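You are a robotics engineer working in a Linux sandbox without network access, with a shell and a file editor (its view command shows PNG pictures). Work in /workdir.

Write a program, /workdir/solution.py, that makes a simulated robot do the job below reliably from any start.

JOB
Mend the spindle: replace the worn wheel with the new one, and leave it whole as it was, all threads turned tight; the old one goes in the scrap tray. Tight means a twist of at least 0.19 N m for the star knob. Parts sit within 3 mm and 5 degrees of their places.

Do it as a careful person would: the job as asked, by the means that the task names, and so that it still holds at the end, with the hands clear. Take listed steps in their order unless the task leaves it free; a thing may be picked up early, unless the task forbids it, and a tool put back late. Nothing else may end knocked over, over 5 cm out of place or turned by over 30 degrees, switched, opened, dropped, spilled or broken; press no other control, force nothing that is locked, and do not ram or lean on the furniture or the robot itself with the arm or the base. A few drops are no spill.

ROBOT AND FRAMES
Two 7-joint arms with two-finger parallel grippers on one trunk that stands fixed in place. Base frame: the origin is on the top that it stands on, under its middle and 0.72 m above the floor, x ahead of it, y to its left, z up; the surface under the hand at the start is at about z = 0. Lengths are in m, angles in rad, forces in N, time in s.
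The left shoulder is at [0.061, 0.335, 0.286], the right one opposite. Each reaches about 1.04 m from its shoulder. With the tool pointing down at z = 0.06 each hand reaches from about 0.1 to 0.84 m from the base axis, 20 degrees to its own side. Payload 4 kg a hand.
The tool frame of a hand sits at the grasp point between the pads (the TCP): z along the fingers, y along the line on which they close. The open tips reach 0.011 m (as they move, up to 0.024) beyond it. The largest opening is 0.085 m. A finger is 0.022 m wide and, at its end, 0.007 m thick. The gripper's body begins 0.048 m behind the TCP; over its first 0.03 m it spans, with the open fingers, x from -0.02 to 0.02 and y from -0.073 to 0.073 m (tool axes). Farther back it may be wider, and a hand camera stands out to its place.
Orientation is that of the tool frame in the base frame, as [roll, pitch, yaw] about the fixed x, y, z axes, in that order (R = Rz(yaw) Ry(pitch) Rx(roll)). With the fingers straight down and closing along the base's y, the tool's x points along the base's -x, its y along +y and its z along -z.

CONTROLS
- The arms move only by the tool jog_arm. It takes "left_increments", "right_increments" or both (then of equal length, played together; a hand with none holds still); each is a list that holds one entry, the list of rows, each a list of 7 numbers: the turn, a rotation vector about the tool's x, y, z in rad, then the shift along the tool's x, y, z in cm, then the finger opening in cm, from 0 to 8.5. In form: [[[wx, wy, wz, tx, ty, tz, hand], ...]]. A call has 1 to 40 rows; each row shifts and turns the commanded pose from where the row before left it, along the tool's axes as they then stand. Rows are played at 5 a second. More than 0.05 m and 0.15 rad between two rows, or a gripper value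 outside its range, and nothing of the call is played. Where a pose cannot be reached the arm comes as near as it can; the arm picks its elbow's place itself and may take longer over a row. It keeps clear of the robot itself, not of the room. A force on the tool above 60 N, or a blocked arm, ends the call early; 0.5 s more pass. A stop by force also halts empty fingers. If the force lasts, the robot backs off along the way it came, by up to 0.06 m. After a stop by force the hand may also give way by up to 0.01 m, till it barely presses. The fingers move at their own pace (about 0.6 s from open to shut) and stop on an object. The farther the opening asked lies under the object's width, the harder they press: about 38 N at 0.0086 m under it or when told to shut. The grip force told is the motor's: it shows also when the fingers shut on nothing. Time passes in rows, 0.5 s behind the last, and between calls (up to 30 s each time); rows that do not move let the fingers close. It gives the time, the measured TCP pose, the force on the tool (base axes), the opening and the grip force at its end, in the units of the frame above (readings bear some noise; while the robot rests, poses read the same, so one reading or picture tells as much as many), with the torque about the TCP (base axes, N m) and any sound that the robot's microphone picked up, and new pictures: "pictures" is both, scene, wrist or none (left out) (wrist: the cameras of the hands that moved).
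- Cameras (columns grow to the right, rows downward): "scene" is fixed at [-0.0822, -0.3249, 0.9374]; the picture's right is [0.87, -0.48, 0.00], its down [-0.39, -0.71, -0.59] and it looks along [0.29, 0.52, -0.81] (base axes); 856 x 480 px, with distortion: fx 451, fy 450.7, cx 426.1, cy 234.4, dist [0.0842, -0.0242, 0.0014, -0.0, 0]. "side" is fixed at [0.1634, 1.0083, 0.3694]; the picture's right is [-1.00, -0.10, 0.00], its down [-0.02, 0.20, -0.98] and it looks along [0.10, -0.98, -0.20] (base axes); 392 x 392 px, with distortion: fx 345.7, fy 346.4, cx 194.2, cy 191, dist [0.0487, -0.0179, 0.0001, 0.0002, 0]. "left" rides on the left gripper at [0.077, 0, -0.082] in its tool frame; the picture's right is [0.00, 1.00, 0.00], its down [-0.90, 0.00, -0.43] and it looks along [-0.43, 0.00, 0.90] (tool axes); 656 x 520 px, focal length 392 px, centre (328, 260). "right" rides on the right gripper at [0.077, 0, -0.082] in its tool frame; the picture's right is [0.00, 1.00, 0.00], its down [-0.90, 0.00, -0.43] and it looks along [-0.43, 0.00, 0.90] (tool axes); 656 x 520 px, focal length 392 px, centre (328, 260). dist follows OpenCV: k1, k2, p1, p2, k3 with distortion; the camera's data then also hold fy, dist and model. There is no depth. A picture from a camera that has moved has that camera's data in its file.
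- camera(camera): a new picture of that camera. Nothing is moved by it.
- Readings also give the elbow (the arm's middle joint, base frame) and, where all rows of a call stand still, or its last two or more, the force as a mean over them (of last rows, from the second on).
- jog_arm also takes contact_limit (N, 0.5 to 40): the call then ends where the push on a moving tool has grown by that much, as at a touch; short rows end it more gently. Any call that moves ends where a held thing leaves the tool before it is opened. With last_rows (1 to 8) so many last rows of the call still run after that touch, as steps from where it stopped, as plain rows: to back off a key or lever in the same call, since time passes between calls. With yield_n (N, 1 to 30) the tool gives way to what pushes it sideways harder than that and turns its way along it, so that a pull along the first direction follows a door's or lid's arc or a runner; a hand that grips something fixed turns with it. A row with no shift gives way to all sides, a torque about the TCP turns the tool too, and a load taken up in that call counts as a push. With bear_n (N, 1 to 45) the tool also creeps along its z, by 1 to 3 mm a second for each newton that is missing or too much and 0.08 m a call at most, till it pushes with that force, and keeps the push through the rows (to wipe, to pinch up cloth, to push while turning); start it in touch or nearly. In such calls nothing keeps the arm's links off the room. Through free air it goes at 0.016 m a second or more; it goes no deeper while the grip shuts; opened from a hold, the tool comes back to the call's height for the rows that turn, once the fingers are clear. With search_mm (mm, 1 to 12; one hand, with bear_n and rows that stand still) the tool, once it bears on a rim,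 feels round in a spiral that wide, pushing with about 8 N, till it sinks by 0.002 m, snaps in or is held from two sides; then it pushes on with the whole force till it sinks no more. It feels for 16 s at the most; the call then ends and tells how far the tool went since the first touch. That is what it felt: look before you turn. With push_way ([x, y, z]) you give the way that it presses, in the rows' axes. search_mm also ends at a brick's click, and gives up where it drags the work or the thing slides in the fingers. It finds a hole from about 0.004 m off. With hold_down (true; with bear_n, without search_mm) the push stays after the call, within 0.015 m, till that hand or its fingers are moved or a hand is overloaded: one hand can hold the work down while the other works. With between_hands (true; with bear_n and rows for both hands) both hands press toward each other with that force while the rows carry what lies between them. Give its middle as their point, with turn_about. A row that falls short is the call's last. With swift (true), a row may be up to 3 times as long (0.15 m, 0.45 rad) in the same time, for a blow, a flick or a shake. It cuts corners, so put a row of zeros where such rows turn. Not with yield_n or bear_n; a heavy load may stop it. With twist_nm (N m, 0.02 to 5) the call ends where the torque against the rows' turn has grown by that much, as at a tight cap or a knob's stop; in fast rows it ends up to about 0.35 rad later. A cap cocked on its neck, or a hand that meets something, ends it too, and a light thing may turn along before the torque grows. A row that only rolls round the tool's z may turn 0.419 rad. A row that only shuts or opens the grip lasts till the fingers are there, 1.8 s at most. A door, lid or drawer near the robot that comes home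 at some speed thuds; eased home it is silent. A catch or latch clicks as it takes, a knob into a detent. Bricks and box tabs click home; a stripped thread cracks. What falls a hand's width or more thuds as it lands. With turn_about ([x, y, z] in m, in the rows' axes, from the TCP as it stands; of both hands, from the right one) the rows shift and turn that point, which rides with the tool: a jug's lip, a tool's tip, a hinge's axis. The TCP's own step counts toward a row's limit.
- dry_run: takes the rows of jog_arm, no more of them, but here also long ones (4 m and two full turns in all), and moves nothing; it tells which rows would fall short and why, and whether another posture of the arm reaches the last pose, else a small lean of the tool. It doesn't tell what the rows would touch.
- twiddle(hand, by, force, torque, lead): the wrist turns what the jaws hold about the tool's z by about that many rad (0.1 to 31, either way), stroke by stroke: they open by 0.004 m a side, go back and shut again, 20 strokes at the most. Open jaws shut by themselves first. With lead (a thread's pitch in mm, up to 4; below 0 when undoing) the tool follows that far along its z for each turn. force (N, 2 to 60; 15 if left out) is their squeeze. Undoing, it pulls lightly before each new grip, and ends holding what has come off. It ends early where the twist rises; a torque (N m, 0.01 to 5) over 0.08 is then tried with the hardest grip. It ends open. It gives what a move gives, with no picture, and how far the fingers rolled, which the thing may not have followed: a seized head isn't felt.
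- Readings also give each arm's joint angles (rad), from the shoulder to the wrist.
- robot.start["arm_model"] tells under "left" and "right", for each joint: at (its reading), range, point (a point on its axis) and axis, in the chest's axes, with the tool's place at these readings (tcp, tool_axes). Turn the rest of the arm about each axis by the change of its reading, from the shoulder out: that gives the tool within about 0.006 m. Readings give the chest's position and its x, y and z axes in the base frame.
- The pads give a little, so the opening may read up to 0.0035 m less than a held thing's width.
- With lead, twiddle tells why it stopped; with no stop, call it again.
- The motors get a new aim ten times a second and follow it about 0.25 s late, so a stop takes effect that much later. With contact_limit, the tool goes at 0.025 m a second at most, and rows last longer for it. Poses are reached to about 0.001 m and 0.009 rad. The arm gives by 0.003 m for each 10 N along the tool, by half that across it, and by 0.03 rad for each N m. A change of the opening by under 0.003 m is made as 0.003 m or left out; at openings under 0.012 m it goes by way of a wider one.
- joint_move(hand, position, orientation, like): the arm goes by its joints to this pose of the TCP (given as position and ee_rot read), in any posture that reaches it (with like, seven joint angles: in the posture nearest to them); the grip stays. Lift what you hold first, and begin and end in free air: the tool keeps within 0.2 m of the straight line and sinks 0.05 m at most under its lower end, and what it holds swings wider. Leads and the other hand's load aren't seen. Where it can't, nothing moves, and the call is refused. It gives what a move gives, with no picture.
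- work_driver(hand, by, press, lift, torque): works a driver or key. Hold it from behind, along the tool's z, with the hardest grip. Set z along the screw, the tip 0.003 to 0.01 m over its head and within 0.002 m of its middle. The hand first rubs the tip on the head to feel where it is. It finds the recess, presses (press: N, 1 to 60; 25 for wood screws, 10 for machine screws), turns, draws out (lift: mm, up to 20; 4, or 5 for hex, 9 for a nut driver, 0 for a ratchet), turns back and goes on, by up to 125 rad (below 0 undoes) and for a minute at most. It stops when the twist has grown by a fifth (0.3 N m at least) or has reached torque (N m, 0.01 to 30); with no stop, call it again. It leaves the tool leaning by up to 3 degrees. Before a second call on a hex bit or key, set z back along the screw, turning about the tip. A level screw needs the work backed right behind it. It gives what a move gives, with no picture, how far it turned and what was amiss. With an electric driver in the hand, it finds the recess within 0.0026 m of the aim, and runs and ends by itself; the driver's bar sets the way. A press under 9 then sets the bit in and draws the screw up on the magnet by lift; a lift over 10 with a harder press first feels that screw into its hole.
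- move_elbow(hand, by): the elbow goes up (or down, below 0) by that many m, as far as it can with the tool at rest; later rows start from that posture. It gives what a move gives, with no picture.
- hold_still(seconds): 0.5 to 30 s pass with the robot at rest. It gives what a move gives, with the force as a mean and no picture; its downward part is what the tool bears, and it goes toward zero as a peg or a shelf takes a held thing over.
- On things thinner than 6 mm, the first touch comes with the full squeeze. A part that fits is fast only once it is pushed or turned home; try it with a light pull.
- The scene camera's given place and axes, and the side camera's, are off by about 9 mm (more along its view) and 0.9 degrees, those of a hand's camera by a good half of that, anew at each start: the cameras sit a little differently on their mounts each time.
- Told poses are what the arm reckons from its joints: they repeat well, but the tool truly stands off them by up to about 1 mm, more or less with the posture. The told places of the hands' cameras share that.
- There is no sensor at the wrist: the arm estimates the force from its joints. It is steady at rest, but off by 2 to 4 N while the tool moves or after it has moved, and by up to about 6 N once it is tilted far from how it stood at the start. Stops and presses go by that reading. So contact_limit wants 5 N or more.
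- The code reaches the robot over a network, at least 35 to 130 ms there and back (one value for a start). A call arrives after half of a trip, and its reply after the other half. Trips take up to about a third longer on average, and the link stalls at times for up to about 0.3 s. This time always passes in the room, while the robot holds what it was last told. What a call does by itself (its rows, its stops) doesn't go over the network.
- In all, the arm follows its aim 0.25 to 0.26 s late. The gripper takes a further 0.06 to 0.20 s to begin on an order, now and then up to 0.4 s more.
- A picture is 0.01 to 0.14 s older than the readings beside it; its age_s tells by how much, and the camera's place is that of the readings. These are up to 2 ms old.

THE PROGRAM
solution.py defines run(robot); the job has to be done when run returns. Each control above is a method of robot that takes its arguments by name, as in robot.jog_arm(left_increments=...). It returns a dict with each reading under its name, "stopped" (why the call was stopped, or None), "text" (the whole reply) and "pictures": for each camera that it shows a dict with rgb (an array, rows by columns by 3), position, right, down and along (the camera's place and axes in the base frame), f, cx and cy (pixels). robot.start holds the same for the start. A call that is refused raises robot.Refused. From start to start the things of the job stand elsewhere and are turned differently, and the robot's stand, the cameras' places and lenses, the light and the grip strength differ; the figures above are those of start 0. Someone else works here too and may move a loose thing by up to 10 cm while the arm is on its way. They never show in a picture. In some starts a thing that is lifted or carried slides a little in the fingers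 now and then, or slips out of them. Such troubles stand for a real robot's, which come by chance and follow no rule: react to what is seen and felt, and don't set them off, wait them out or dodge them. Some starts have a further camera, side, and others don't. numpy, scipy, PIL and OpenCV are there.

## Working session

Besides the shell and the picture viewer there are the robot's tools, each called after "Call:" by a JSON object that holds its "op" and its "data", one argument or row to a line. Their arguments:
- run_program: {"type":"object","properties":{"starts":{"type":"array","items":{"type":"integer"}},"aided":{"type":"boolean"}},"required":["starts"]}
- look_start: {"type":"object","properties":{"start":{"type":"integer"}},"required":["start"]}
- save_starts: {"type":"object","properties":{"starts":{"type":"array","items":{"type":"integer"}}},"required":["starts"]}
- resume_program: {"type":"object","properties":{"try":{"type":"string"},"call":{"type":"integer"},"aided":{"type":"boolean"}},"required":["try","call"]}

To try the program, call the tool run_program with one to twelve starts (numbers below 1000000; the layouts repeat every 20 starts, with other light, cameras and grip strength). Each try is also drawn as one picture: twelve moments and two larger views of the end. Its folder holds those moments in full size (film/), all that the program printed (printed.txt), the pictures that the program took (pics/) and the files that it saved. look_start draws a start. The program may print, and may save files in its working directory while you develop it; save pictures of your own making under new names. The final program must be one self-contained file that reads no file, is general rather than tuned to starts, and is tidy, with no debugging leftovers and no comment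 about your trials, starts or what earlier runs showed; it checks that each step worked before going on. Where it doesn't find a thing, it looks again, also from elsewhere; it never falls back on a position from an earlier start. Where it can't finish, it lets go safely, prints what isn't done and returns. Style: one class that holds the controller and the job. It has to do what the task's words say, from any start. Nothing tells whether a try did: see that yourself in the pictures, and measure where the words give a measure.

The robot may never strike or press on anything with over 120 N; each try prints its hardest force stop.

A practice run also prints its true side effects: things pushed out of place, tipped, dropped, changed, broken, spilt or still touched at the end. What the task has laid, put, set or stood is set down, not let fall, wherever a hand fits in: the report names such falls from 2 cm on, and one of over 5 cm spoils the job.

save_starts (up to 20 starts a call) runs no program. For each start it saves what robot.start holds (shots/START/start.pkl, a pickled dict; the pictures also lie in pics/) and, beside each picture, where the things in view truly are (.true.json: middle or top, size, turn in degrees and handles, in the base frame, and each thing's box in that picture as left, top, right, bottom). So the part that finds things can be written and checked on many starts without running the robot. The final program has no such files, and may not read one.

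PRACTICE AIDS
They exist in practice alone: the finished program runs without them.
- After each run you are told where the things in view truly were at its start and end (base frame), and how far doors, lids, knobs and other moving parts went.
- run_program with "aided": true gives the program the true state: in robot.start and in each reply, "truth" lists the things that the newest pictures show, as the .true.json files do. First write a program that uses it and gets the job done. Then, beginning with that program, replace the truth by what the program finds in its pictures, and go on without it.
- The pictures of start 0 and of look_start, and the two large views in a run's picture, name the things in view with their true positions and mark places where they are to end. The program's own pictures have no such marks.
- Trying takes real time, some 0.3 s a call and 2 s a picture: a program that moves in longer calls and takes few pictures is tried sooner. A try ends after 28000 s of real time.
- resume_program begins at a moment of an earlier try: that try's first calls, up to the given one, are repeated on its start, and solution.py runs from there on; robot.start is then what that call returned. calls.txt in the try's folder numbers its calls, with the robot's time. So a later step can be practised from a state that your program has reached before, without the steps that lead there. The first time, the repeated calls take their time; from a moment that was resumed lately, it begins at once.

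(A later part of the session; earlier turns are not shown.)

```bash
cd /workdir; ls; ls dev; ls runs | tail -20; wc -l dev/main.py; sed -n 1,330p dev/main.py
```

```text
ana.py
dev
lst.py
m_scene0.png
m_scene1.png
m_scene2.png
m_side.png
mont.py
pics
pk.py
runs
shots
slips.py
solution.py
start0
v.png
v2.png
view.py
col.py
e1.py
e10.py
e11.py
e2.py
e3.py
e4.py
e5.py
e6.py
e7.py
e8.py
e9.py
lib0.py
main.py
off.py
t1.py
t2.py
t3.py
tail.py
011_start12
011_start13
011_start24
011_start25
011_start32
011_start33
011_start4
011_start5
012_start0
012_start1
012_start19
012_start3
013_start1
014_start0
014_start1
014_start19
014_start2
014_start3
014_start9
015_start2
1009 dev/main.py
"""Mend the spindle: take it apart, scrap the worn wheel, fit the new one, screw it tight.

A stance is [x, y, z, yaw, tilt]: the TCP, the heading of the hand's camera side,
and the lean of the fingers about the line on which they close.
"""
from contextlib import suppress
from itertools import chain, product
from types import SimpleNamespace as Record

import cv2
import numpy as np
from scipy.optimize import least_squares
from scipy.spatial.transform import Rotation

HANDS = ('left', 'right')
UP = np.array([0.0, 0.0, 1.0])
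SIDES = np.array([(1, 0), (0, 1), (-1, 0), (0, -1)])
UNSEEN, TABLE, GREY, RED, YELLOW, OTHER = range(6)
TABLE_TINT = np.array([0.19, -0.24])  # log(R/G) and log(B/G) of the table, against grey

# Heights count from a part's underside. seat: where that rests on the spindle; grip: the
# TCP's height; rings: the radius and height of each round edge that shows from above.
KNOB = Record(name='star knob', colour=GREY, height=0.026, radius=0.022, width=0.040,
              seat=0.078, grip=0.034, jaws=0.062, rings=[(0.01205, 0.026), (0.0062, 0.026)])
FLANGE = Record(name='clamping flange', colour=YELLOW, height=0.013, radius=0.021, width=0.030,
                seat=0.064, grip=0.0295, jaws=0.050,
                rings=[(0.01495, 0.013), (0.00835, 0.013), (0.02095, 0.004)])
WORN = Record(name='worn wheel', colour=GREY, height=0.036, radius=0.027, width=0.054,
              seat=0.028, grip=0.030, jaws=0.085,
              rings=[(0.0264, 0.036), (0.0169, 0.036), (0.00855, 0.036)])
NEW = Record(**{**vars(WORN), 'name': 'new wheel', 'colour': RED})

SHAFT_TOP = 0.092
THREAD_DEPTH = 0.010
PITCH_MM = 1.75
TIGHT_NM = 0.45
TRAY_FLOOR = 0.004
TRAY_RIM = 0.025
LEAFLET_WIDTH, LEAFLET_DEPTH, LEAFLET_HEIGHT, LEAFLET_SLOPE = 0.42, 0.195, 0.265, 2.0

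WIDE_OPEN = 0.085
WRIST_LENGTH = 0.31
HOVER, HIGH = 0.15, 0.40
TOUCH_N = 8
SQUEEZE = 0.012  # how far under a part's width the jaws are told to shut
ATTEMPTS = 10

CELL = 0.0025
GRID = np.stack(np.meshgrid(np.arange(-0.2, 0.8, CELL), np.arange(-0.75, 0.75, CELL),
                            indexing='ij'), axis=-1)


class SpindleMender:
    def __init__(self, robot):
        self.robot = robot
        self.reading = robot.start
        self.opening = {hand: WIDE_OPEN for hand in HANDS}
        self.mount = {hand: np.zeros(6) for hand in HANDS}  # camera corrections: turn, shift
        self.shoulder, self.spin = {}, {}
        for hand in HANDS:
            model = robot.start['arm_model'][hand]
            self.shoulder[hand] = np.add(robot.start['chest position'], model['point'][1])
            self.spin[hand] = np.sign(model['axis'][0][2])
        self.hand = self.main = 'right'  # the hand in use, and the one that works the spindle
        self.held = None
        self.table = np.zeros(GRID.shape[:2], bool)  # cells seen bare
        self.top = np.any([np.linalg.norm(GRID - shoulder[:2], axis=-1) < 0.08
                           for shoulder in self.shoulder.values()], axis=0)  # all of the top
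        self.spindle = self.tray = self.leaflet = None
        self.place = {part.name: 'spindle' for part in (KNOB, FLANGE, WORN)}
        self.place[NEW.name] = None
        self.spot = {}  # where loose parts stand

    # ---------------------------------------------------------------- arm motion

    def tool(self):
        turn = Rotation.from_euler('xyz', self.reading[self.hand + '_ee_rot'])
        return np.array(self.reading[self.hand + '_position'], float), turn.as_matrix()

    @staticmethod
    def attitude(stance):
        return Rotation.from_euler('ZXY', [stance[3], np.pi, stance[4]]).as_matrix()

    def polar(self, xy):
        """Bearing and distance of a place from the shoulder."""
        dx, dy = np.subtract(xy[:2], self.shoulder[self.hand][:2])
        return np.arctan2(dy, dx), np.hypot(dx, dy)

    def stance(self, z=None):
        """The present stance, its yaw unwrapped as the wrist is wound; or at another height."""
        position, axes = self.tool()
        roll = self.spin[self.hand] * self.reading[self.hand + '_joint angles'][6]
        wound = self.polar(position)[0] + roll
        yaw = wound + (np.arctan2(axes[0, 1], -axes[1, 1]) - wound + np.pi) % (2 * np.pi) - np.pi
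        return np.array([*position[:2], position[2] if z is None else z, yaw,
                         np.arcsin(axes[2, 0])])

    def sweep(self, start, end, step=0.04):
        """Stances from start to end, in an arc round the shoulder."""
        start, end = np.array(start, float), np.array(end, float)
        first, last = ([*self.polar(stance), *stance[2:]] for stance in (start, end))
        arc = abs(last[0] - first[0]) * max(first[1], last[1])
        length = np.linalg.norm([arc, last[1] - first[1], last[2] - first[2]])
        count = int(max(length / step, np.linalg.norm(end[3:] - start[3:]) / 0.12)) + 1
        way = np.linspace(first, last, count + 1)[1:]
        around = np.stack([np.cos(way[:, 0]), np.sin(way[:, 0])], axis=1)
        way[:, :2] = self.shoulder[self.hand][:2] + way[:, 1:2] * around
        return list(way)

    def drawn_back(self, stance, z):
        """The stance, drawn back along its fingers till it is at least at height z."""
        fingers = self.attitude(stance)[:, 2]
        return stance + np.r_[fingers * max(z - stance[2], 0) / fingers[2], 0, 0]

    def route(self, start, end):
        """Stances that rise from start, cross above everything on the table and sink to end."""
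        first, last = self.drawn_back(start, HOVER), self.drawn_back(end, HOVER)
        across = np.array([first] + self.sweep(first, last))
        heights = across[:, 2] + [max(0.0, 0.015 - self.headroom(s, 0.02)) for s in across]
        across[:, 2] = np.minimum(np.maximum.accumulate(heights),
                                  np.maximum.accumulate(heights[::-1])[::-1])
        corners = [start, *across, end]
        return [stance for a, b in zip(corners, corners[1:])
                if not np.allclose(a, b) for stance in self.sweep(a, b, 0.045)]

    def rows(self, way):
        position, axes = self.tool()
        rows = []
        for stance in way:
            next_axes = self.attitude(stance)
            turn = Rotation.from_matrix(axes.T @ next_axes).as_rotvec()
            shift = axes.T @ (stance[:3] - position)
            rows.append([float(v) for v in (*turn, *shift * 100, self.opening[self.hand] * 100)])
            position, axes = stance[:3], next_axes
        return rows

    def in_reach(self, stance):
        """A quick test of the wrist's distance from the shoulder."""
        wrist = stance[:3] - WRIST_LENGTH * self.attitude(stance)[:, 2]
        return 0.26 < np.linalg.norm(wrist - self.shoulder[self.hand]) < 0.715

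    def can_follow(self, way):
        rows = self.rows(way[::-(len(way) // 40 + 1)][::-1])
        try:
            return not rows or 'fall short' not in self.robot.dry_run(
                **{self.hand + '_increments': [rows]})['text']
        except self.robot.Refused:
            return False

    def can_go(self, stance, slack=0.0):
        """Whether the arm can travel to a stance, with that much to spare on every side."""
        spare = [stance + [*(slack * side), 0, 0, 0] for side in SIDES if slack]
        return self.in_reach(stance) and self.can_follow(self.route(self.stance(), stance) + spare)

    def jog(self, rows, **options):
        """Plays rows; returns why they were stopped, or None."""
        for first in range(0, len(rows), 40):
            self.reading = self.robot.jog_arm(
                **{self.hand + '_increments': [rows[first:first + 40]]}, pictures='none', **options)
            if self.reading['stopped']:
                return self.reading['stopped']
        return None

    def follow(self, way, **options):
        """Moves along a way that should be free, and checks that the hand got to its end."""
        if way:
            stop = self.jog(self.rows(way), **options)
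            if stop or np.linalg.norm(self.tool()[0] - way[-1][:3]) > 0.01:
                raise RuntimeError(f'the {self.hand} hand stopped on its way: {stop or "no reach"}')

    def travel(self, stance):
        self.follow(self.route(self.stance(), stance))

    def shift(self, stance, step=0.03, **options):
        self.follow(self.sweep(self.stance(), stance, step), **options)

    def settle(self, stance):
        """Brings the hand exactly to a stance close by."""
        for _ in range(3):
            position, axes = self.tool()
            askew = Rotation.from_matrix(axes.T @ self.attitude(stance)).magnitude()
            if np.linalg.norm(position - stance[:3]) < 0.0003 and askew < 0.005:
                break
            self.shift(stance, 0.02)

    def feel_to(self, stance):
        """Moves gently toward a stance till it touches something; returns the height reached."""
        self.jog(self.rows(self.sweep(self.stance(), stance, 0.005)), contact_limit=TOUCH_N)
        return self.tool()[0][2]

    def rise(self, step=0.03):
        """Draws the hand back from the work, slanting if the robot itself is in the way."""
        start = self.stance()
        ways = [self.sweep(start, self.drawn_back(start, HOVER) + [*aside, 0, 0, 0], step)
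                for aside in [(0, 0), *(0.04 * SIDES)]]
        self.follow(next((way for way in ways if self.can_follow(way)), ways[0]))

    def set_jaws(self, opening):
        self.opening[self.hand] = min(opening, WIDE_OPEN)
        self.jog([[0.0] * 6 + [self.opening[self.hand] * 100]] * 2)

    def jaws_hold(self, part):
        return abs(self.reading[self.hand + '_grip_width'] - part.width) < 0.006

    def use(self, hand):
        """Changes hands, with the other one out of the way."""
        if hand != self.hand:
            self.travel(self.home())
            self.hand = hand

    def home(self):
        """A stance high up, as far to the hand's own side as the table goes."""
        shoulder = self.shoulder[self.hand]
        for bearing in np.sign(shoulder[1]) * np.arange(0.6, -0.9, -0.1):
            ahead = np.array([np.cos(bearing), np.sin(bearing)])
            home = np.array([*(shoulder[:2] + 0.3 * ahead), HIGH, bearing, 0.0])
            if self.over_table(home):
                break
        return home

    def go_home(self):
        """Parks the hand with its joints mid-range, so that it has room to move from there."""
        self.shift(self.stance(z=HIGH))
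        home = self.home()
        try:
            self.reading = self.robot.joint_move(
                hand=self.hand, position=home[:3].tolist(),
                orientation=Rotation.from_matrix(self.attitude(home)).as_euler('xyz').tolist(),
                like=[float(self.spin[self.hand] * home[3]), 0.0, 0.0, 1.5, 0.0, 1.6, 0.0])
        except self.robot.Refused:
            self.travel(home)

    # ---------------------------------------------------------------- room for the hand

    def hand_points(self, stance):
        """Points on the underside of the fingers, the gripper and its camera."""
        half = self.held.part.width / 2 if self.held else self.opening[self.hand] / 2
        finger = [(half + 0.007, 0.021), (half + 0.014, -0.005), (half + 0.026, -0.028),
                  (0.073, -0.048), (0.04, -0.048), (0.015, -0.048)]
        points = [(x, side * y, z) for y, z in finger for side in (-1, 1) for x in (-0.013, 0.013)]
        points += [(x, y, z) for y in (-0.045, 0, 0.045) for x, z in
                   [(0.04, -0.065), (0.07, -0.065), (0.105, -0.075), (-0.04, -0.08), (-0.08, -0.1)]]
        return stance[:3] + np.array(points) @ self.attitude(stance).T

    def headroom(self, stance, margin, apart_from=()):
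        """How far the hand stands above the things on the table, these widened by margin."""
        points = self.hand_points(stance)
        columns = [(self.spot[name], 0.027, 0.036) for name in self.spot if name not in apart_from]
        if self.spindle is not None and 'spindle' not in apart_from:
            columns += [(self.spindle, 0.027, 0.104), (self.spindle, 0.075, 0.014)]
        if self.tray is not None and 'tray' not in apart_from:
            columns.append((self.tray.centre, 0.075, TRAY_RIM))
        ground = np.zeros(len(points))
        for centre, radius, height in columns:
            over = np.linalg.norm(points[:, :2] - centre, axis=1) < radius + margin
            ground[over] = np.maximum(ground[over], height)
        if self.leaflet:
            back, aside = ((points[:, :2] - self.leaflet.foot) @ self.leaflet.axes.T).T
            over = (abs(aside) < self.leaflet.half + margin) & (back < LEAFLET_DEPTH + margin)
            ramp = np.minimum(LEAFLET_SLOPE * (back + margin), LEAFLET_HEIGHT + margin)
            ground[over] = np.maximum(ground[over], ramp[over])
        return np.min(points[:, 2] - ground)

    @staticmethod
    def cells(xy):
        index = np.round((np.asarray(xy)[..., :2] - GRID[0, 0]) / CELL).astype(int)
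        return tuple(np.moveaxis(np.clip(index, 0, np.subtract(GRID.shape[:2], 1)), -1, 0))

    @staticmethod
    def inset(mask):
        """For each cell, its distance from the mask's border."""
        return cv2.distanceTransform(mask.astype(np.uint8), cv2.DIST_L2, 5) * CELL

    @staticmethod
    def around(xy, radius):
        return np.linalg.norm(GRID - xy[:2], axis=-1) < radius

    def over_table(self, stance):
        return np.all(self.inset(self.top)[self.cells(self.hand_points(stance))] > 0.02)

    def stances_at(self, xy, base, offset, tilt, apart_from):
        """Stances that bring the tool's point offset to (xy, base), the roomiest first."""
        ranked = []
        for twist in np.linspace(-2.1, 2.1, 15):
            stance = np.array([*xy, base, self.polar(xy)[0] + twist, tilt])
            stance[:3] -= self.attitude(stance) @ offset
            room = sum(self.headroom(stance, m, apart_from) > 0.001 for m in (0.0, 0.01, 0.025))
            if room and self.in_reach(stance):
                ranked.append((abs(twist) - 3 * room, stance))
        return [stance for _, stance in sorted(ranked, key=lambda entry: entry[0])]

    # ---------------------------------------------------------------- pictures

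    def view_of(self, picture):
        """A picture with its camera, each pixel's colour class, and its edges."""
        rgb = picture['rgb'].astype(np.float32)
        view = Record(origin=np.array(picture['position'], float),
                      axes=np.array([picture[key] for key in ('right', 'down', 'along')], float),
                      focal=np.array([picture['f'], picture.get('fy', picture['f'])]),
                      centre=np.array([picture['cx'], picture['cy']]),
                      dist=picture.get('dist', (0, 0)), mount=np.zeros(6),
                      shade=cv2.GaussianBlur(np.sqrt(rgb), (0, 0), 0.8))
        logs = np.log(cv2.GaussianBlur(rgb, (0, 0), 1.2) + 1)
        tint = logs[..., [0, 2]] - logs[..., [1]]
        # The camera's colour cast is the one under which both grey and the table are common.
        counts = np.histogram2d(*tint[::2, ::2].reshape(-1, 2).T, 200, [(-1, 1)] * 2)[0]
        counts = cv2.GaussianBlur(counts, (0, 0), 2.5)
        paired = counts * np.roll(counts, np.round(-100 * TABLE_TINT).astype(int), axis=(0, 1))
        tint -= (np.array(np.unravel_index(paired.argmax(), paired.shape)) + 0.5) / 100 - 1
        view.colour = np.select(
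            [np.linalg.norm(tint - TABLE_TINT, axis=-1) < 0.13, np.linalg.norm(tint, axis=-1) < 0.17,
             tint[..., 1] < -0.48, tint[..., 0] > 0.38], [TABLE, GREY, YELLOW, RED], OTHER)
        return view

    def look(self):
        """A view from the camera of the hand in use, without the fingers and what they hold."""
        view = self.view_of(self.robot.camera(camera=self.hand)['pictures'][self.hand])
        view.mount = self.mount[self.hand]
        rows, columns = np.indices(view.colour.shape)
        if self.held or self.opening[self.hand] < WIDE_OPEN:
            view.colour[rows > (240 if self.held else 285)] = UNSEEN
        view.colour[(rows > 285) & (abs(columns - view.centre[0]) > 105)] = UNSEEN
        return view

    @staticmethod
    def project(view, points):
        """Pixels of points in the base frame; far off the picture for those outside its view."""
        local = (points - view.origin) @ view.axes.T - view.mount[3:]
        local = local @ Rotation.from_rotvec(view.mount[:3]).as_matrix()
        flat = local[..., :2] / np.maximum(local[..., 2:], 1e-6)
```

```bash
cd /workdir; sed -n 330,680p dev/main.py
```

```text
        flat = local[..., :2] / np.maximum(local[..., 2:], 1e-6)
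        square = np.minimum(np.sum(flat ** 2, axis=-1, keepdims=True), 1.7)
        flat *= 1 + view.dist[0] * square + view.dist[1] * square ** 2
        return np.clip(flat * view.focal + view.centre, -1e4, 1e4)

    @staticmethod
    def sample(image, pixels, how=cv2.INTER_LINEAR):
        return cv2.remap(image, pixels.astype(np.float32), None, how)

    def plan(self, view, z):
        """The colour classes of a view, laid on the grid at height z, without the robot's feet
        and the leaflet."""
        colour = view.colour.astype(np.uint8)
        ring = np.stack([np.cos(np.arange(12) / 1.91), np.sin(np.arange(12) / 1.91)], axis=1)
        feet = [(self.shoulder[hand][:2], 0.065) for hand in HANDS] + [((0, 0), 0.06)]
        solids = [[(*xy, h) for xy in centre + radius * ring for h in (0, 0.12)]
                  for centre, radius in feet]
        if self.leaflet:
            solids.append([(*(self.leaflet.foot + [back, aside] @ self.leaflet.axes), h)
                           for aside in np.linspace(-1, 1, 9) * (self.leaflet.half + 0.005)
                           for h in np.linspace(0, LEAFLET_HEIGHT, 9)
                           for back in [h / LEAFLET_SLOPE - 0.005]])
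        for solid in solids:
            ahead = np.array(solid)[(solid - view.origin) @ view.axes[2] > 0.03]
            if len(ahead):
                outline = cv2.convexHull(self.project(view, ahead).astype(np.int32))
                cv2.fillConvexPoly(colour, outline, UNSEEN)
        points = np.dstack([GRID, np.full(GRID.shape[:2], z)])
        return self.sample(colour, self.project(view, points), cv2.INTER_NEAREST)

    @staticmethod
    def patches(mask, trim=3):
        """The connected patches of a mask, the largest first."""
        mask = cv2.morphologyEx(mask.astype(np.uint8), cv2.MORPH_OPEN, np.ones((trim, trim)))
        count, labels, stats, _ = cv2.connectedComponentsWithStats(mask)
        order = sorted(range(1, count), key=lambda k: -stats[k, cv2.CC_STAT_AREA])
        return [labels == k for k in order[:15]]

    def islands(self, view, z, colour, grounds=(TABLE,)):
        """The boxes round the patches of one colour that lie on such ground."""
        plan = self.plan(view, z)
        for patch in self.patches((plan == colour) & self.top):
            shore = (self.inset(~patch) > 0.008) & (self.inset(~patch) < 0.018)
            if np.mean(np.isin(plan[shore], grounds)) > 0.35:
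                centre, size, angle = cv2.minAreaRect(GRID[patch].astype(np.float32))
                axes = Rotation.from_euler('z', angle, degrees=True).as_matrix()[:2, :2].T
                yield Record(centre=np.array(centre), axes=axes, half=np.array(size) / 2)

    def note_table(self, view):
        """Adds the bare table that a view shows to the map of the top."""
        for patch in self.patches(self.plan(view, 0.0) == TABLE, 5):
            if patch.sum() * CELL ** 2 > 0.01:
                self.table |= patch
        outline = cv2.convexHull(np.argwhere(self.table | self.top)[:, ::-1].astype(np.int32))
        self.top = cv2.fillConvexPoly(np.zeros(self.top.shape, np.uint8), outline, 1) > 0

    def find_spindle(self, view):
        """The spindle stands on a grey plate, with the knob's bright ring over the brass flange."""
        for box in self.islands(view, 0.01, GREY):
            if 0.04 < min(box.half) and max(box.half) < 0.11:
                found = self.measure(view, KNOB, box.centre, KNOB.seat, 0.04)
                if found is not None and np.any(
                        self.plan(view, FLANGE.seat)[self.around(found, 0.03)] == YELLOW):
                    return found[:2]
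        return None

    def find_leaflet(self, views):
        """The leaflet is the large grey patch; it leans back from the edge facing the spindle."""
        self.leaflet = None
        grey = np.any([self.plan(view, 0.0) == GREY for view in views], axis=0)
        patches = self.patches(grey & (self.inset(self.top) > 0.03) & ~self.table
                               & ~self.around(self.spindle, 0.09))
        if not patches or patches[0].sum() * CELL ** 2 < 0.015:
            return None
        points = GRID[patches[0]]
        corners = cv2.approxPolyDP(cv2.convexHull(points.astype(np.float32)), 0.008, True)[:, 0]
        edges = []
        for a, b in zip(corners, np.roll(corners, -1, axis=0)):
            length = np.linalg.norm(b - a)
            aside = (b - a) / length
            back = np.array([aside[1], -aside[0]])
            back *= np.sign(back @ (points.mean(axis=0) - a))
            facing = back @ (a - self.spindle) / np.linalg.norm((a + b) / 2 - self.spindle)
            edges.append((facing * length, Record(foot=(a + b) / 2, axes=np.array([back, aside]),
                                                  half=max(length / 2, LEAFLET_WIDTH - length / 2))))
        return max(edges, key=lambda edge: edge[0])[1]

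    def find_tray(self, view):
        return next((box for box in self.islands(view, TRAY_RIM, YELLOW)
                     if 0.05 < min(box.half) < 0.067 and 0.06 < max(box.half) < 0.077), None)

    def find_loose(self, view, part):
        """The place of a part that lies somewhere on the table or in the tray, or None."""
        others = [xy for name, xy in self.spot.items() if name != part.name] + [self.spindle]
        for box in self.islands(view, part.height / 2, part.colour, (TABLE, YELLOW)):
            if (0.5 < max(box.half) / part.radius < 1.7 and min(box.half) > 0.3 * part.radius
                    and all(np.linalg.norm(xy - box.centre) > 0.045 for xy in others)):
                return box.centre
        return None

    # ---------------------------------------------------------------- fitting round edges

    def outline(self, view, part, bases, axes):
        """Pixels and normals along a part's rings, for each of several poses."""
        first = np.cross(axes, [0.6, 0.8, 0.01])
        first /= np.linalg.norm(first, axis=-1, keepdims=True)
        angles = np.linspace(0, 2 * np.pi, 36, endpoint=False)[:, None]
        spokes = np.cos(angles) * first[:, None] + np.sin(angles) * np.cross(axes, first)[:, None]
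        pixels = np.stack([self.project(view, (bases + height * axes)[:, None] + radius * spokes)
                           for radius, height in part.rings], axis=1)
        along = np.roll(pixels, 1, axis=2) - np.roll(pixels, -1, axis=2)
        normals = along[..., ::-1] * [1, -1] / (np.linalg.norm(along, axis=-1)[..., None] + 1e-9)
        return pixels.reshape(len(bases), -1, 2), normals.reshape(len(bases), -1, 2)

    def edges_near(self, view, pixels, normals):
        """The clearest edge across the outline near each of its points, and whether there is one."""
        steps = np.arange(-4, 4.1, 0.5)
        profile = self.sample(view.shade, pixels[:, None] + steps[:, None] * normals[:, None])
        slope = np.linalg.norm(profile[:, 2:] - profile[:, :-2], axis=-1)
        steps = steps[1:-1]
        best = np.clip(np.argmax(slope * np.exp(-(steps / 3.5) ** 2), axis=1), 1, len(steps) - 2)
        before, peak, after = (slope[np.arange(len(best)), best + k] for k in (-1, 0, 1))
        fine = np.clip(0.5 * (before - after) / np.minimum(before - 2 * peak + after, -1e-6), -1, 1)
        inside = np.all((pixels > 5) & (pixels < np.subtract(view.shade.shape[1::-1], 6)), axis=1)
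        return pixels + (steps[best] + 0.5 * fine)[:, None] * normals, inside & (peak > 0.25)

    def fit(self, view, part, pose_of, guesses, spread):
        """Picks the best of the guessed parameters of a part's pose and refines them on its edges.

        spread says how far each may stray from the middle guess where the picture leaves it open.
        """
        smooth = cv2.GaussianBlur(view.shade, (0, 0), 1.0)
        dx, dy = (cv2.Sobel(smooth, cv2.CV_32F, *order) / 8 for order in ((1, 0), (0, 1)))
        xx, yy, xy = (np.sum(a * b, axis=-1) for a, b in ((dx, dx), (dy, dy), (dx, dy)))
        lean = np.dstack([xx - yy, 2 * xy]) / (xx + yy + 0.05)[..., None]
        pixels, normals = self.outline(view, part, *pose_of(guesses))
        doubled = np.stack([normals[..., 0] ** 2 - normals[..., 1] ** 2,
                            2 * normals[..., 0] * normals[..., 1]], axis=-1)
        values = guesses[np.argmax(np.sum(self.sample(lean, pixels) * doubled, axis=(1, 2)))]
        expected = np.median(guesses, axis=0)

        def traced(values):
            return [a[0] for a in self.outline(view, part, *pose_of(values[None]))]

        def gaps(values):
            return np.sum((traced(values)[0] - edges) * normals, axis=1)

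        for slack in (3.0, 2.0, 1.0, 0.7, 0.7):
            pixels, normals = traced(values)
            edges, clear = self.edges_near(view, pixels, normals)
            weights = clear / np.hypot(1, gaps(values) / slack)
            values = least_squares(lambda v: np.r_[weights * gaps(v), (v - expected) / spread],
                                   values, x_scale=spread).x
        good = clear & (abs(gaps(values)) < 1.0)
        return Record(values=values, share=good.mean(), edges=edges, normals=normals, good=good)

    @staticmethod
    def upright(places):
        return places, np.tile(UP, (len(places), 1))

    @staticmethod
    def lattice(*axes):
        return np.stack(np.meshgrid(*axes, indexing='ij'), axis=-1).reshape(-1, len(axes))

    def fit_upright(self, view, part, xy, base, within, height_spread=1e-4):
        step = 1.5 * np.linalg.norm([*xy, base] - view.origin) / view.focal[0]
        across = np.linspace(-within, within, 2 * int(within / step) + 1)
        guesses = self.lattice(across + xy[0], across + xy[1], [base])
        return self.fit(view, part, self.upright, guesses, np.array([0.1, 0.1, height_spread]))

    def measure(self, view, part, xy, base, within):
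        """The underside's middle of an upright part near xy, or None if it isn't there."""
        fit = self.fit_upright(view, part, xy, base, within, 1e-4 if view.mount.any() else 0.003)
        return fit.values if fit.share > 0.55 else None

    def fit_held(self, view, sway, spread):
        """Fits the held part's underside [x, y, z] and tilt in the tool frame, or returns None."""
        position, axes = self.tool()

        def pose_of(values):
            tilt = values[:, 3]
            return (position + values[:, :3] @ axes.T,
                    np.stack([np.sin(tilt), 0 * tilt, -np.cos(tilt)], axis=1) @ axes.T)

        guesses = np.r_[self.held.offset, self.held.tilt] + self.lattice(
            *(np.linspace(-reach, reach, count) if reach else [0.0]
              for reach, count in zip(sway, (21, 5, 11, 5))))
        fit = self.fit(view, self.held.part, pose_of, guesses, np.array(spread))
        return fit.values if fit.share > 0.5 else None

    def note_grip(self):
        """Learns how the part sits in the fingers while it still stands at its known height, and
        how far a fit that doesn't know this errs."""
        view = self.look()
        sway = (0.007, 0.002, 0, 0) if view.mount.any() else (0.01, 0.008, 0.008, 0)
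        known = self.fit_held(view, sway, (0.01, 0.01, 1e-4, 1e-3))
        if known is not None and view.mount.any():
            self.held.offset = known[:3]
        free = self.fit_held(view, sway, (0.01, 0.01, 0.01, 0.1))
        if free is not None:
            self.held.bias = free - np.r_[self.held.offset, self.held.tilt]

    def measure_held(self):
        """Checks that the part is still in the fingers; returns whether it could see how it sits."""
        held = self.held
        if not self.jaws_hold(held.part):
            raise RuntimeError(f'the {held.part.name} has left the fingers')
        view = self.look()
        view.origin = view.origin - self.tool()[1] @ held.bias[:3]
        for scale in (1, 3):
            sway = (scale * 0.005, 0.001, scale * 0.005, scale * 0.12)
            values = self.fit_held(view, sway, (0.01, 0.01, 0.01, 0.1))
            if values is not None:
                held.offset, held.tilt = values[:3], values[3] - held.bias[3]
                return True
        return False

    # ---------------------------------------------------------------- finding things

    def lookouts(self, hands=HANDS):
        """Views of the table from high up, from one place after another."""
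        for hand in sorted(hands, key=lambda hand: hand != self.hand):
            self.use(hand)
            side = np.sign(self.shoulder[hand][1])
            for x, y, yaw, tilt in [(0.28, 0, 3.14, 0), (0.34, 0, 3.14, 0.35), (0.3, -0.17, 2.6, 0.2),
                                    (0.35, 0.25, 2.0, 0.2), (0.25, -0.05, 1.6, 0.0)]:
                stance = np.array([x, side * y, HIGH, -side * yaw, tilt])
                if self.over_table(stance) and self.can_go(stance):
                    self.travel(stance)
                    yield self.look()

    def survey(self):
        """Finds the leaflet, the spindle, the tray and the new wheel."""
        views = []
        self.table = np.zeros_like(self.table)
        for view in self.lookouts():
            views.append(view)
            self.note_table(view)
            if self.spindle is None:
                self.spindle = self.find_spindle(view)
            if len(views) < 2 or self.spindle is None:
                continue
            self.leaflet = self.find_leaflet(views)
            self.tray = self.first_in(views, self.find_tray)
            wheel = self.first_in(views, lambda view: self.find_loose(view, NEW))
            if self.tray and wheel is not None:
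                self.put_on_map(NEW, wheel)
                return
        raise RuntimeError('the spindle, the tray or the new wheel is nowhere to be seen')

    @staticmethod
    def first_in(views, finder):
        return next((found for found in map(finder, views) if found is not None), None)

    def put_on_map(self, part, xy):
        self.spot[part.name] = np.array(xy[:2])
        inside = self.tray and np.all(abs(self.tray.axes @ (xy[:2] - self.tray.centre))
                                      < self.tray.half - 0.015)
        self.place[part.name] = 'tray' if inside else 'table'

    def choose_main_hand(self):
        """The hand that is best placed for the spindle, and if possible for the tray and wheel."""
        def awkwardness(hand):
            far = [np.linalg.norm(xy - self.shoulder[hand][:2])
                   for xy in (self.spindle, self.tray.centre, self.spot[NEW.name])]
            return (abs(far[0] - 0.42) + 5 * (not 0.29 < far[0] < 0.6)
                    + sum(not 0.27 < distance < 0.66 for distance in far[1:]))
        self.main = min(HANDS, key=awkwardness)

    def calibrate(self):
        """Views the knob from several sides, to find both the spindle's axis and how the camera
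        really sits on the hand."""
        self.use(self.main)
        bearing = self.polar(self.spindle)[0]
        sightings = []
        for z, twist, aside in [(0.27, 0, 0), (0.22, -1.6, 0.04), (0.125, -1.6, 0), (0.22, 1.6, -0.04),
                                (0.125, 1.6, 0), (0.19, 0, 0), (0.115, 0, 0)]:
            stance = np.array([*self.spindle, z, bearing + twist, 0.0])
            stance[:3] += aside * self.attitude(stance)[:, 1]
            if not self.can_go(stance):
                continue
            self.travel(stance)
            view = self.look()
            fit = self.fit_upright(view, KNOB, self.spindle, KNOB.seat, 0.018, 0.01)
            if fit.share > 0.55:
                sightings.append((view, fit))
                if len(sightings) == 1:
                    self.spindle = fit.values[:2]
        if len(sightings) < 4:
            raise RuntimeError('the star knob could not be made out')
        spread = np.array([0.01] * 3 + [0.005] * 3 + [0.1, 0.1, 0.001])
        expected = np.array([0] * 6 + [*self.spindle, KNOB.seat])

        def gaps(values):
            parts = [(values - expected) / spread]
            for view, fit in sightings:
                view.mount = values[:6]
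                pixels = self.outline(view, KNOB, *self.upright(values[None, 6:]))[0][0]
                parts.append(0.3 * np.sum((pixels - fit.edges) * fit.normals, axis=1)[fit.good])
            return np.concatenate(parts)

        values = least_squares(gaps, expected, x_scale=spread).x
        # The last view is from where parts are put on, so what it still errs by cancels there.
        view = sightings[-1][0]
        view.mount = self.mount[self.hand] = values[:6]
        self.spindle = self.fit_upright(view, KNOB, values[6:8], KNOB.seat, 0.003).values[:2]

    def at_spindle(self, z):
        return np.array([*self.spindle, z, self.polar(self.spindle)[0], 0.0])

    def height_on_spindle(self, part):
        """How far above its seat the hand's camera sees a part on the spindle, or None."""
        guesses = self.lattice([-0.0007, 0, 0.0007], [-0.0007, 0, 0.0007],
                               np.arange(-0.003, 0.02, 0.0005)) + [*self.spindle, part.seat]
        view = self.look()
        fit = self.fit(view, part, self.upright, guesses, np.array([0.0002, 0.0002, 0.1]))
        seen = self.plan(view, fit.values[2] + part.height)[self.around(self.spindle, part.radius)]
        if (fit.share > 0.45 and np.sum(seen == part.colour) >= 0.3 * np.sum(seen != UNSEEN)
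                and np.linalg.norm(fit.values[:2] - self.spindle) < 0.003):
            return fit.values[2] - part.seat
        return None

    def inspect_spindle(self, part):
        self.use(self.main)
        self.travel(self.at_spindle(HOVER))
        return self.height_on_spindle(part)

    def overlook(self, xy):
        """A view of a place and what is round it, past whatever the hand holds; or None."""
        for height in (0.25, 0.19):
            for stance in self.stances_at(xy, 0.0, np.array([0.04, 0, height]), 0.0, ())[:4]:
                if self.can_go(stance):
                    self.travel(stance)
                    return self.look()
        return None

    def locate_tray(self):
        view = self.overlook(self.tray.centre)
        for view in chain([view] if view else [], self.lookouts([self.hand])):
            tray = self.find_tray(view)
            if tray:
                self.tray = tray
                return

    def search(self, part):
        """Looks for a part that isn't where it was expected."""
        self.spot.pop(part.name, None)
        self.set_jaws(WIDE_OPEN)
        if self.place[part.name] != 'table' and self.inspect_spindle(part) is not None:
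            self.place[part.name] = 'spindle'
            return
```

```bash
cd /workdir; sed -n 680,1100p dev/main.py
```

```text
            return
        for view in self.lookouts():
            self.tray = self.find_tray(view) or self.tray
            xy = self.find_loose(view, part)
            if xy is not None:
                self.put_on_map(part, xy)
                return
        raise RuntimeError(f'the {part.name} is nowhere to be seen')

    # ---------------------------------------------------------------- taking parts

    @staticmethod
    def grip_offset(part, tilt):
        """Where a part's underside lies in the tool frame when it is gripped at this tilt."""
        below = part.grip - 0.016 + 0.008 * abs(np.sin(tilt))
        return np.array([-below * np.sin(tilt), 0.0, 0.016 + below * np.cos(tilt)])

    def base_height(self, part):
        return {'spindle': part.seat, 'tray': TRAY_FLOOR, 'table': 0.0}[self.place[part.name]]

    def plan_grip(self, part, barred):
        """Picks a hand and a stance for a loose part: straight down and the main hand if it can."""
        xy = self.spot[part.name]
        hands = sorted(HANDS, key=lambda hand: hand != self.main)
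        for slack, tilts, hand in product((0.015, 0.0), [(0.0,), (0.3, -0.3, 0.6, -0.6)], hands):
            for tilt in (tilt for tilt in tilts if (hand, tilt) not in barred):
                active, self.hand = self.hand, hand
                self.opening[hand] = part.jaws
                stances = self.stances_at(xy, self.base_height(part), self.grip_offset(part, tilt),
                                          tilt, (part.name, self.place[part.name]))
                self.hand = active
                for stance in stances:
                    self.use(hand)
                    if self.can_go(stance, slack):
                        return stance
        raise RuntimeError(f'no hand can get at the {part.name}')

    def approach_loose(self, part, barred):
        """Brings the open fingers just over a loose part, following it if it has been moved."""
        for _ in range(4):
            stance = self.plan_grip(part, barred)
            base, above = self.base_height(part), stance[2] + part.height + 0.002
            for move, z, within in [(self.travel, HOVER, 0.02), (self.shift, above, 0.008)]:
                move(self.drawn_back(stance, z))
                view = self.look()
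                found = self.measure(view, part, self.spot[part.name], base, within)
                if found is None:
                    xy = self.find_loose(view, part)
                    found = xy if xy is None else self.measure(view, part, xy, base, 0.02)
                if found is None:
                    raise RuntimeError(f'the {part.name} is not where it was')
                moved = found[:2] - self.spot[part.name]
                stance[:2] += moved
                self.put_on_map(part, found)
                if np.linalg.norm(moved) > within:
                    break
            else:
                self.shift(self.drawn_back(stance, above))
                return stance
        raise RuntimeError(f'the {part.name} does not stay put')

    def grip(self, part, stance):
        """Lowers the open fingers round a part and shuts them on it."""
        if self.feel_to(stance) > stance[2] + 0.003:
            raise RuntimeError(f'the fingers met something beside the {part.name}')
        self.settle(stance)
        self.set_jaws(part.width - SQUEEZE)
        if not self.jaws_hold(part):
            raise RuntimeError(f'the fingers missed the {part.name}')

    def take(self, part, barred):
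        """Grips a part where it is and lifts it clear."""
        mounted = self.place[part.name] == 'spindle'
        if mounted:
            height = self.inspect_spindle(part)
            if height is None:
                raise RuntimeError(f'the {part.name} is not on the spindle')
            self.opening[self.hand] = part.jaws
            stance = self.at_spindle(part.seat + part.grip + (height if height > 0.003 else 0))
            self.shift(self.drawn_back(stance, stance[2] + 0.028))
        else:
            stance = self.approach_loose(part, barred)
        self.grip(part, stance)
        if mounted and part is KNOB:
            self.unscrew()
        self.held = Record(part=part, offset=self.grip_offset(part, stance[4]), tilt=stance[4],
                           grip_tilt=stance[4], bias=np.zeros(4))
        self.spot.pop(part.name, None)
        if mounted:
            self.shift(self.stance(z=HOVER), 0.012)
        else:
            self.note_grip()
            self.rise(0.015)

    def twiddle(self, turn, torque):
        """One go of turning the knob on its thread; returns why it ended early, or ''."""
        self.reading = self.robot.twiddle(hand=self.hand, by=turn, force=20, torque=torque,
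                                          lead=float(np.copysign(PITCH_MM, turn)))
        return self.reading['stopped'] or ''

    def follow_knob(self):
        """Sets the open fingers level with the knob; returns how far it is above its seat."""
        self.opening[self.hand] = KNOB.jaws
        height = self.height_on_spindle(KNOB)
        if height is None:
            raise RuntimeError('the star knob is not on the spindle')
        self.settle(np.array([*self.spindle, KNOB.seat + KNOB.grip + height, self.stance()[3], 0]))
        return height

    def lifts_off(self):
        """Tries the gripped knob with a light pull."""
        start = self.stance()
        if self.feel_to(start + [0, 0, 0.008, 0, 0]) > start[2] + 0.006 and self.jaws_hold(KNOB):
            return True
        self.shift(start)
        return False

    def unscrew(self):
        """Turns the gripped knob off its thread, and ends holding it."""
        height = self.tool()[0][2] - KNOB.seat - KNOB.grip
        for _ in range(12):
            left = (THREAD_DEPTH - height) * 1000 / PITCH_MM * 2 * np.pi
            if left < 2.5:
                self.set_jaws(KNOB.width - SQUEEZE)
                if self.lifts_off():
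                    return
            if 'come off' in self.twiddle(-float(np.clip(left, 1.0, 2 * np.pi)), 0.6):
                self.opening[self.hand] = KNOB.width - SQUEEZE
                return
            height = self.follow_knob()
        raise RuntimeError('the star knob does not come off')

    # ---------------------------------------------------------------- putting parts

    def holding_stance(self, xy, base, yaw):
        """The stance that stands the held part upright with its underside at (xy, base)."""
        stance = np.array([*xy, base, yaw, self.held.tilt])
        stance[:3] -= self.attitude(stance) @ self.held.offset
        return stance

    def free_spots(self):
        """Bare places near the spindle that both hands can reach, the best first."""
        room = self.inset(self.table)
        for xy in self.spot.values():
            room = np.minimum(room, np.linalg.norm(GRID - xy, axis=-1) - 0.03)
        room = np.minimum(room, np.linalg.norm(GRID - self.tray.centre, axis=-1) - 0.07)
        cost = np.linalg.norm(GRID - self.spindle, axis=-1) + 6 * np.maximum(0.06 - room, 0)
        cost += 6 * np.maximum(0.19 - np.linalg.norm(GRID, axis=-1), 0)
        for hand in {self.hand, self.main} if self.held.part is not WORN else HANDS:
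            far = np.linalg.norm(GRID - self.shoulder[hand][:2], axis=-1)
            cost += 6 * np.maximum(abs(far - 0.45) - 0.16, 0)
        cost[room < 0.04] = np.inf
        for _ in range(8):
            best = np.unravel_index(cost.argmin(), cost.shape)
            if np.isfinite(cost[best]):
                yield GRID[best]
            cost[self.around(GRID[best], 0.04)] = np.inf

    def set_down(self, xy, base, apart_from=()):
        """Stands the held part at a place; returns False if the hand can't get there."""
        held = self.held
        stances = self.stances_at(xy, base, held.offset, held.tilt, apart_from)[:6]
        stance = next((s for s in stances if self.can_go(s, 0.005)), None)
        if stance is None:
            return False
        self.travel(stance + [0, 0, 0.04, 0, 0])
        self.measure_held()
        stance = self.holding_stance(xy, base, stance[3])
        self.shift(stance + [0, 0, 0.015, 0, 0])
        if self.feel_to(stance - [0, 0, 0.008, 0, 0]) > stance[2] + 0.008:
            raise RuntimeError(f'the {held.part.name} met something on its way down')
        self.put_on_map(held.part, xy)
        self.let_go()
        return True

    def let_go(self):
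        """Opens the fingers a little and draws them clear."""
        part, self.held = self.held.part, None
        self.set_jaws(part.width + 0.012)
        self.rise()

    def put_on_table(self):
        for xy in self.free_spots():
            view = self.overlook(xy)
            if view:
                seen = self.plan(view, 0.0)[self.around(xy, 0.04)]
                if np.mean((seen != TABLE) & (seen != UNSEEN)) > 0.05:
                    self.table[self.around(xy, 0.02)] = False
                elif self.set_down(xy, 0.0):
                    return
        raise RuntimeError(f'there is no place to set the {self.held.part.name} down')

    def put_in_tray(self):
        """Returns False if the part must be gripped anew for that."""
        if self.stances_at(self.tray.centre, TRAY_FLOOR, self.held.offset, self.held.tilt, ('tray',)):
            self.locate_tray()
            if self.set_down(self.tray.centre, TRAY_FLOOR, ('tray',)):
                return True
        return False

    def put_on_spindle(self):
        """Slips the held part on the shaft; returns False if it must be gripped anew for that."""
        held, part = self.held, self.held.part
        if self.hand != self.main or abs(held.tilt) > 0.25:
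            return False
        yaw = self.at_spindle(HOVER)[3]
        self.travel(self.holding_stance(self.spindle, SHAFT_TOP + 0.02, yaw))
        if not self.measure_held() or abs(held.tilt) > 0.25:
            return False
        if part is KNOB and (abs(held.tilt) > 0.05 or abs(held.offset[0]) > 0.0015):
            return False
        self.settle(self.holding_stance(self.spindle, SHAFT_TOP + 0.005, yaw))
        rest = part.seat + (THREAD_DEPTH if part is KNOB else 0)
        stance = self.holding_stance(self.spindle, rest, yaw)
        if self.feel_to(stance - [0, 0, 0.004, 0, 0]) > stance[2] + 0.0025:
            raise RuntimeError(f'the {part.name} caught on the shaft')
        self.place[part.name] = 'spindle'
        if part is KNOB:
            self.held = None
            self.screw_down()
            self.rise()
        else:
            self.let_go()
        return True

    def screw_down(self):
        """Runs the knob down its thread and turns it tight."""
        for _ in range(10):
            stop = self.twiddle(2 * np.pi, 0.3)
            if self.follow_knob() < 0.0012 and stop and self.tighten():
                return
        raise RuntimeError('the star knob does not come tight')

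    def tighten(self):
        """Turns the knob on by small steps; returns whether the wrist felt it firm on its seat."""
        stance = self.stance()
        stance[3] = self.at_spindle(HOVER)[3] + 0.6
        self.shift(stance + [0, 0, 0, 0.05, 0])
        self.settle(stance)
        idle = self.reading[self.hand + '_torque'][2]
        self.set_jaws(KNOB.width - SQUEEZE)
        twist = 0.0
        for _ in range(30):
            self.jog([[0, 0, 0.04, 0, 0, 0, self.opening[self.hand] * 100]])
            twist = self.reading[self.hand + '_torque'][2] - idle
            if twist > TIGHT_NM:
                break
        self.set_jaws(KNOB.jaws)
        return twist > TIGHT_NM

    # ---------------------------------------------------------------- the job

    def is_at(self, part, goal):
        """Whether a part has arrived, as a fresh picture shows it."""
        if self.place[part.name] != goal:
            return False
        if goal == 'spindle':
            height = self.inspect_spindle(part)
            if height is None:
                raise RuntimeError(f'the {part.name} is not on the spindle')
            return abs(height) < 0.003
        found = self.measure(self.look(), part, self.spot[part.name], self.base_height(part), 0.015)
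        if found is None:
            raise RuntimeError(f'the {part.name} is not where it was put')
        self.put_on_map(part, found)
        return self.place[part.name] == goal

    def back_off(self):
        """After a mishap: keeps what is still held, else opens the fingers, and rises."""
        if self.held and not self.jaws_hold(self.held.part):
            self.place[self.held.part.name] = None
            self.held = None
        if not self.held:
            self.set_jaws(max(self.reading[self.hand + '_grip_width'] + 0.012, self.opening[self.hand]))
        with suppress(RuntimeError):
            self.rise(0.015)

    def carry(self, part, goal):
        """Gets a part to the 'table', the 'tray' or the 'spindle', by way of the table if need be."""
        barred = set()
        lost = False
        for _ in range(ATTEMPTS):
            try:
                if lost:
                    self.search(part)
                    lost = False
                    if self.place[part.name] == goal != 'spindle' or self.is_at(part, goal):
                        return
                if not self.held:
                    self.take(part, barred)
                if goal == 'spindle':
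                    done = self.put_on_spindle()
                else:
                    done = goal == 'tray' and self.put_in_tray()
                    if goal == 'tray' and not done:
                        barred.add((self.hand, self.held.grip_tilt))
                if not done:
                    self.put_on_table()
                if self.is_at(part, goal):
                    return
            except RuntimeError as trouble:
                print(f'{part.name}: {trouble}')
                self.back_off()
                lost = not self.held
        raise RuntimeError(f'the {part.name} could not be got to the {goal}')

    def mend(self):
        steps = [(KNOB, 'table'), (FLANGE, 'table'), (WORN, 'tray'),
                 (NEW, 'spindle'), (FLANGE, 'spindle'), (KNOB, 'spindle')]
        try:
            for picture in self.robot.start['pictures'].values():
                self.note_table(self.view_of(picture))
            for self.hand in HANDS:
                self.go_home()
            self.survey()
            self.choose_main_hand()
            self.calibrate()
            self.survey()
            while steps:
                self.carry(*steps[0])
                steps.pop(0)
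            self.travel(self.home())
            print('The spindle is mended and the worn wheel is in the scrap tray.')
        except (RuntimeError, self.robot.Refused) as trouble:
            print(f'Stopped: {trouble}. Not done:',
                  ', '.join(f'{part.name} to the {goal}' for part, goal in steps))


def run(robot):
    SpindleMender(robot).mend()
```

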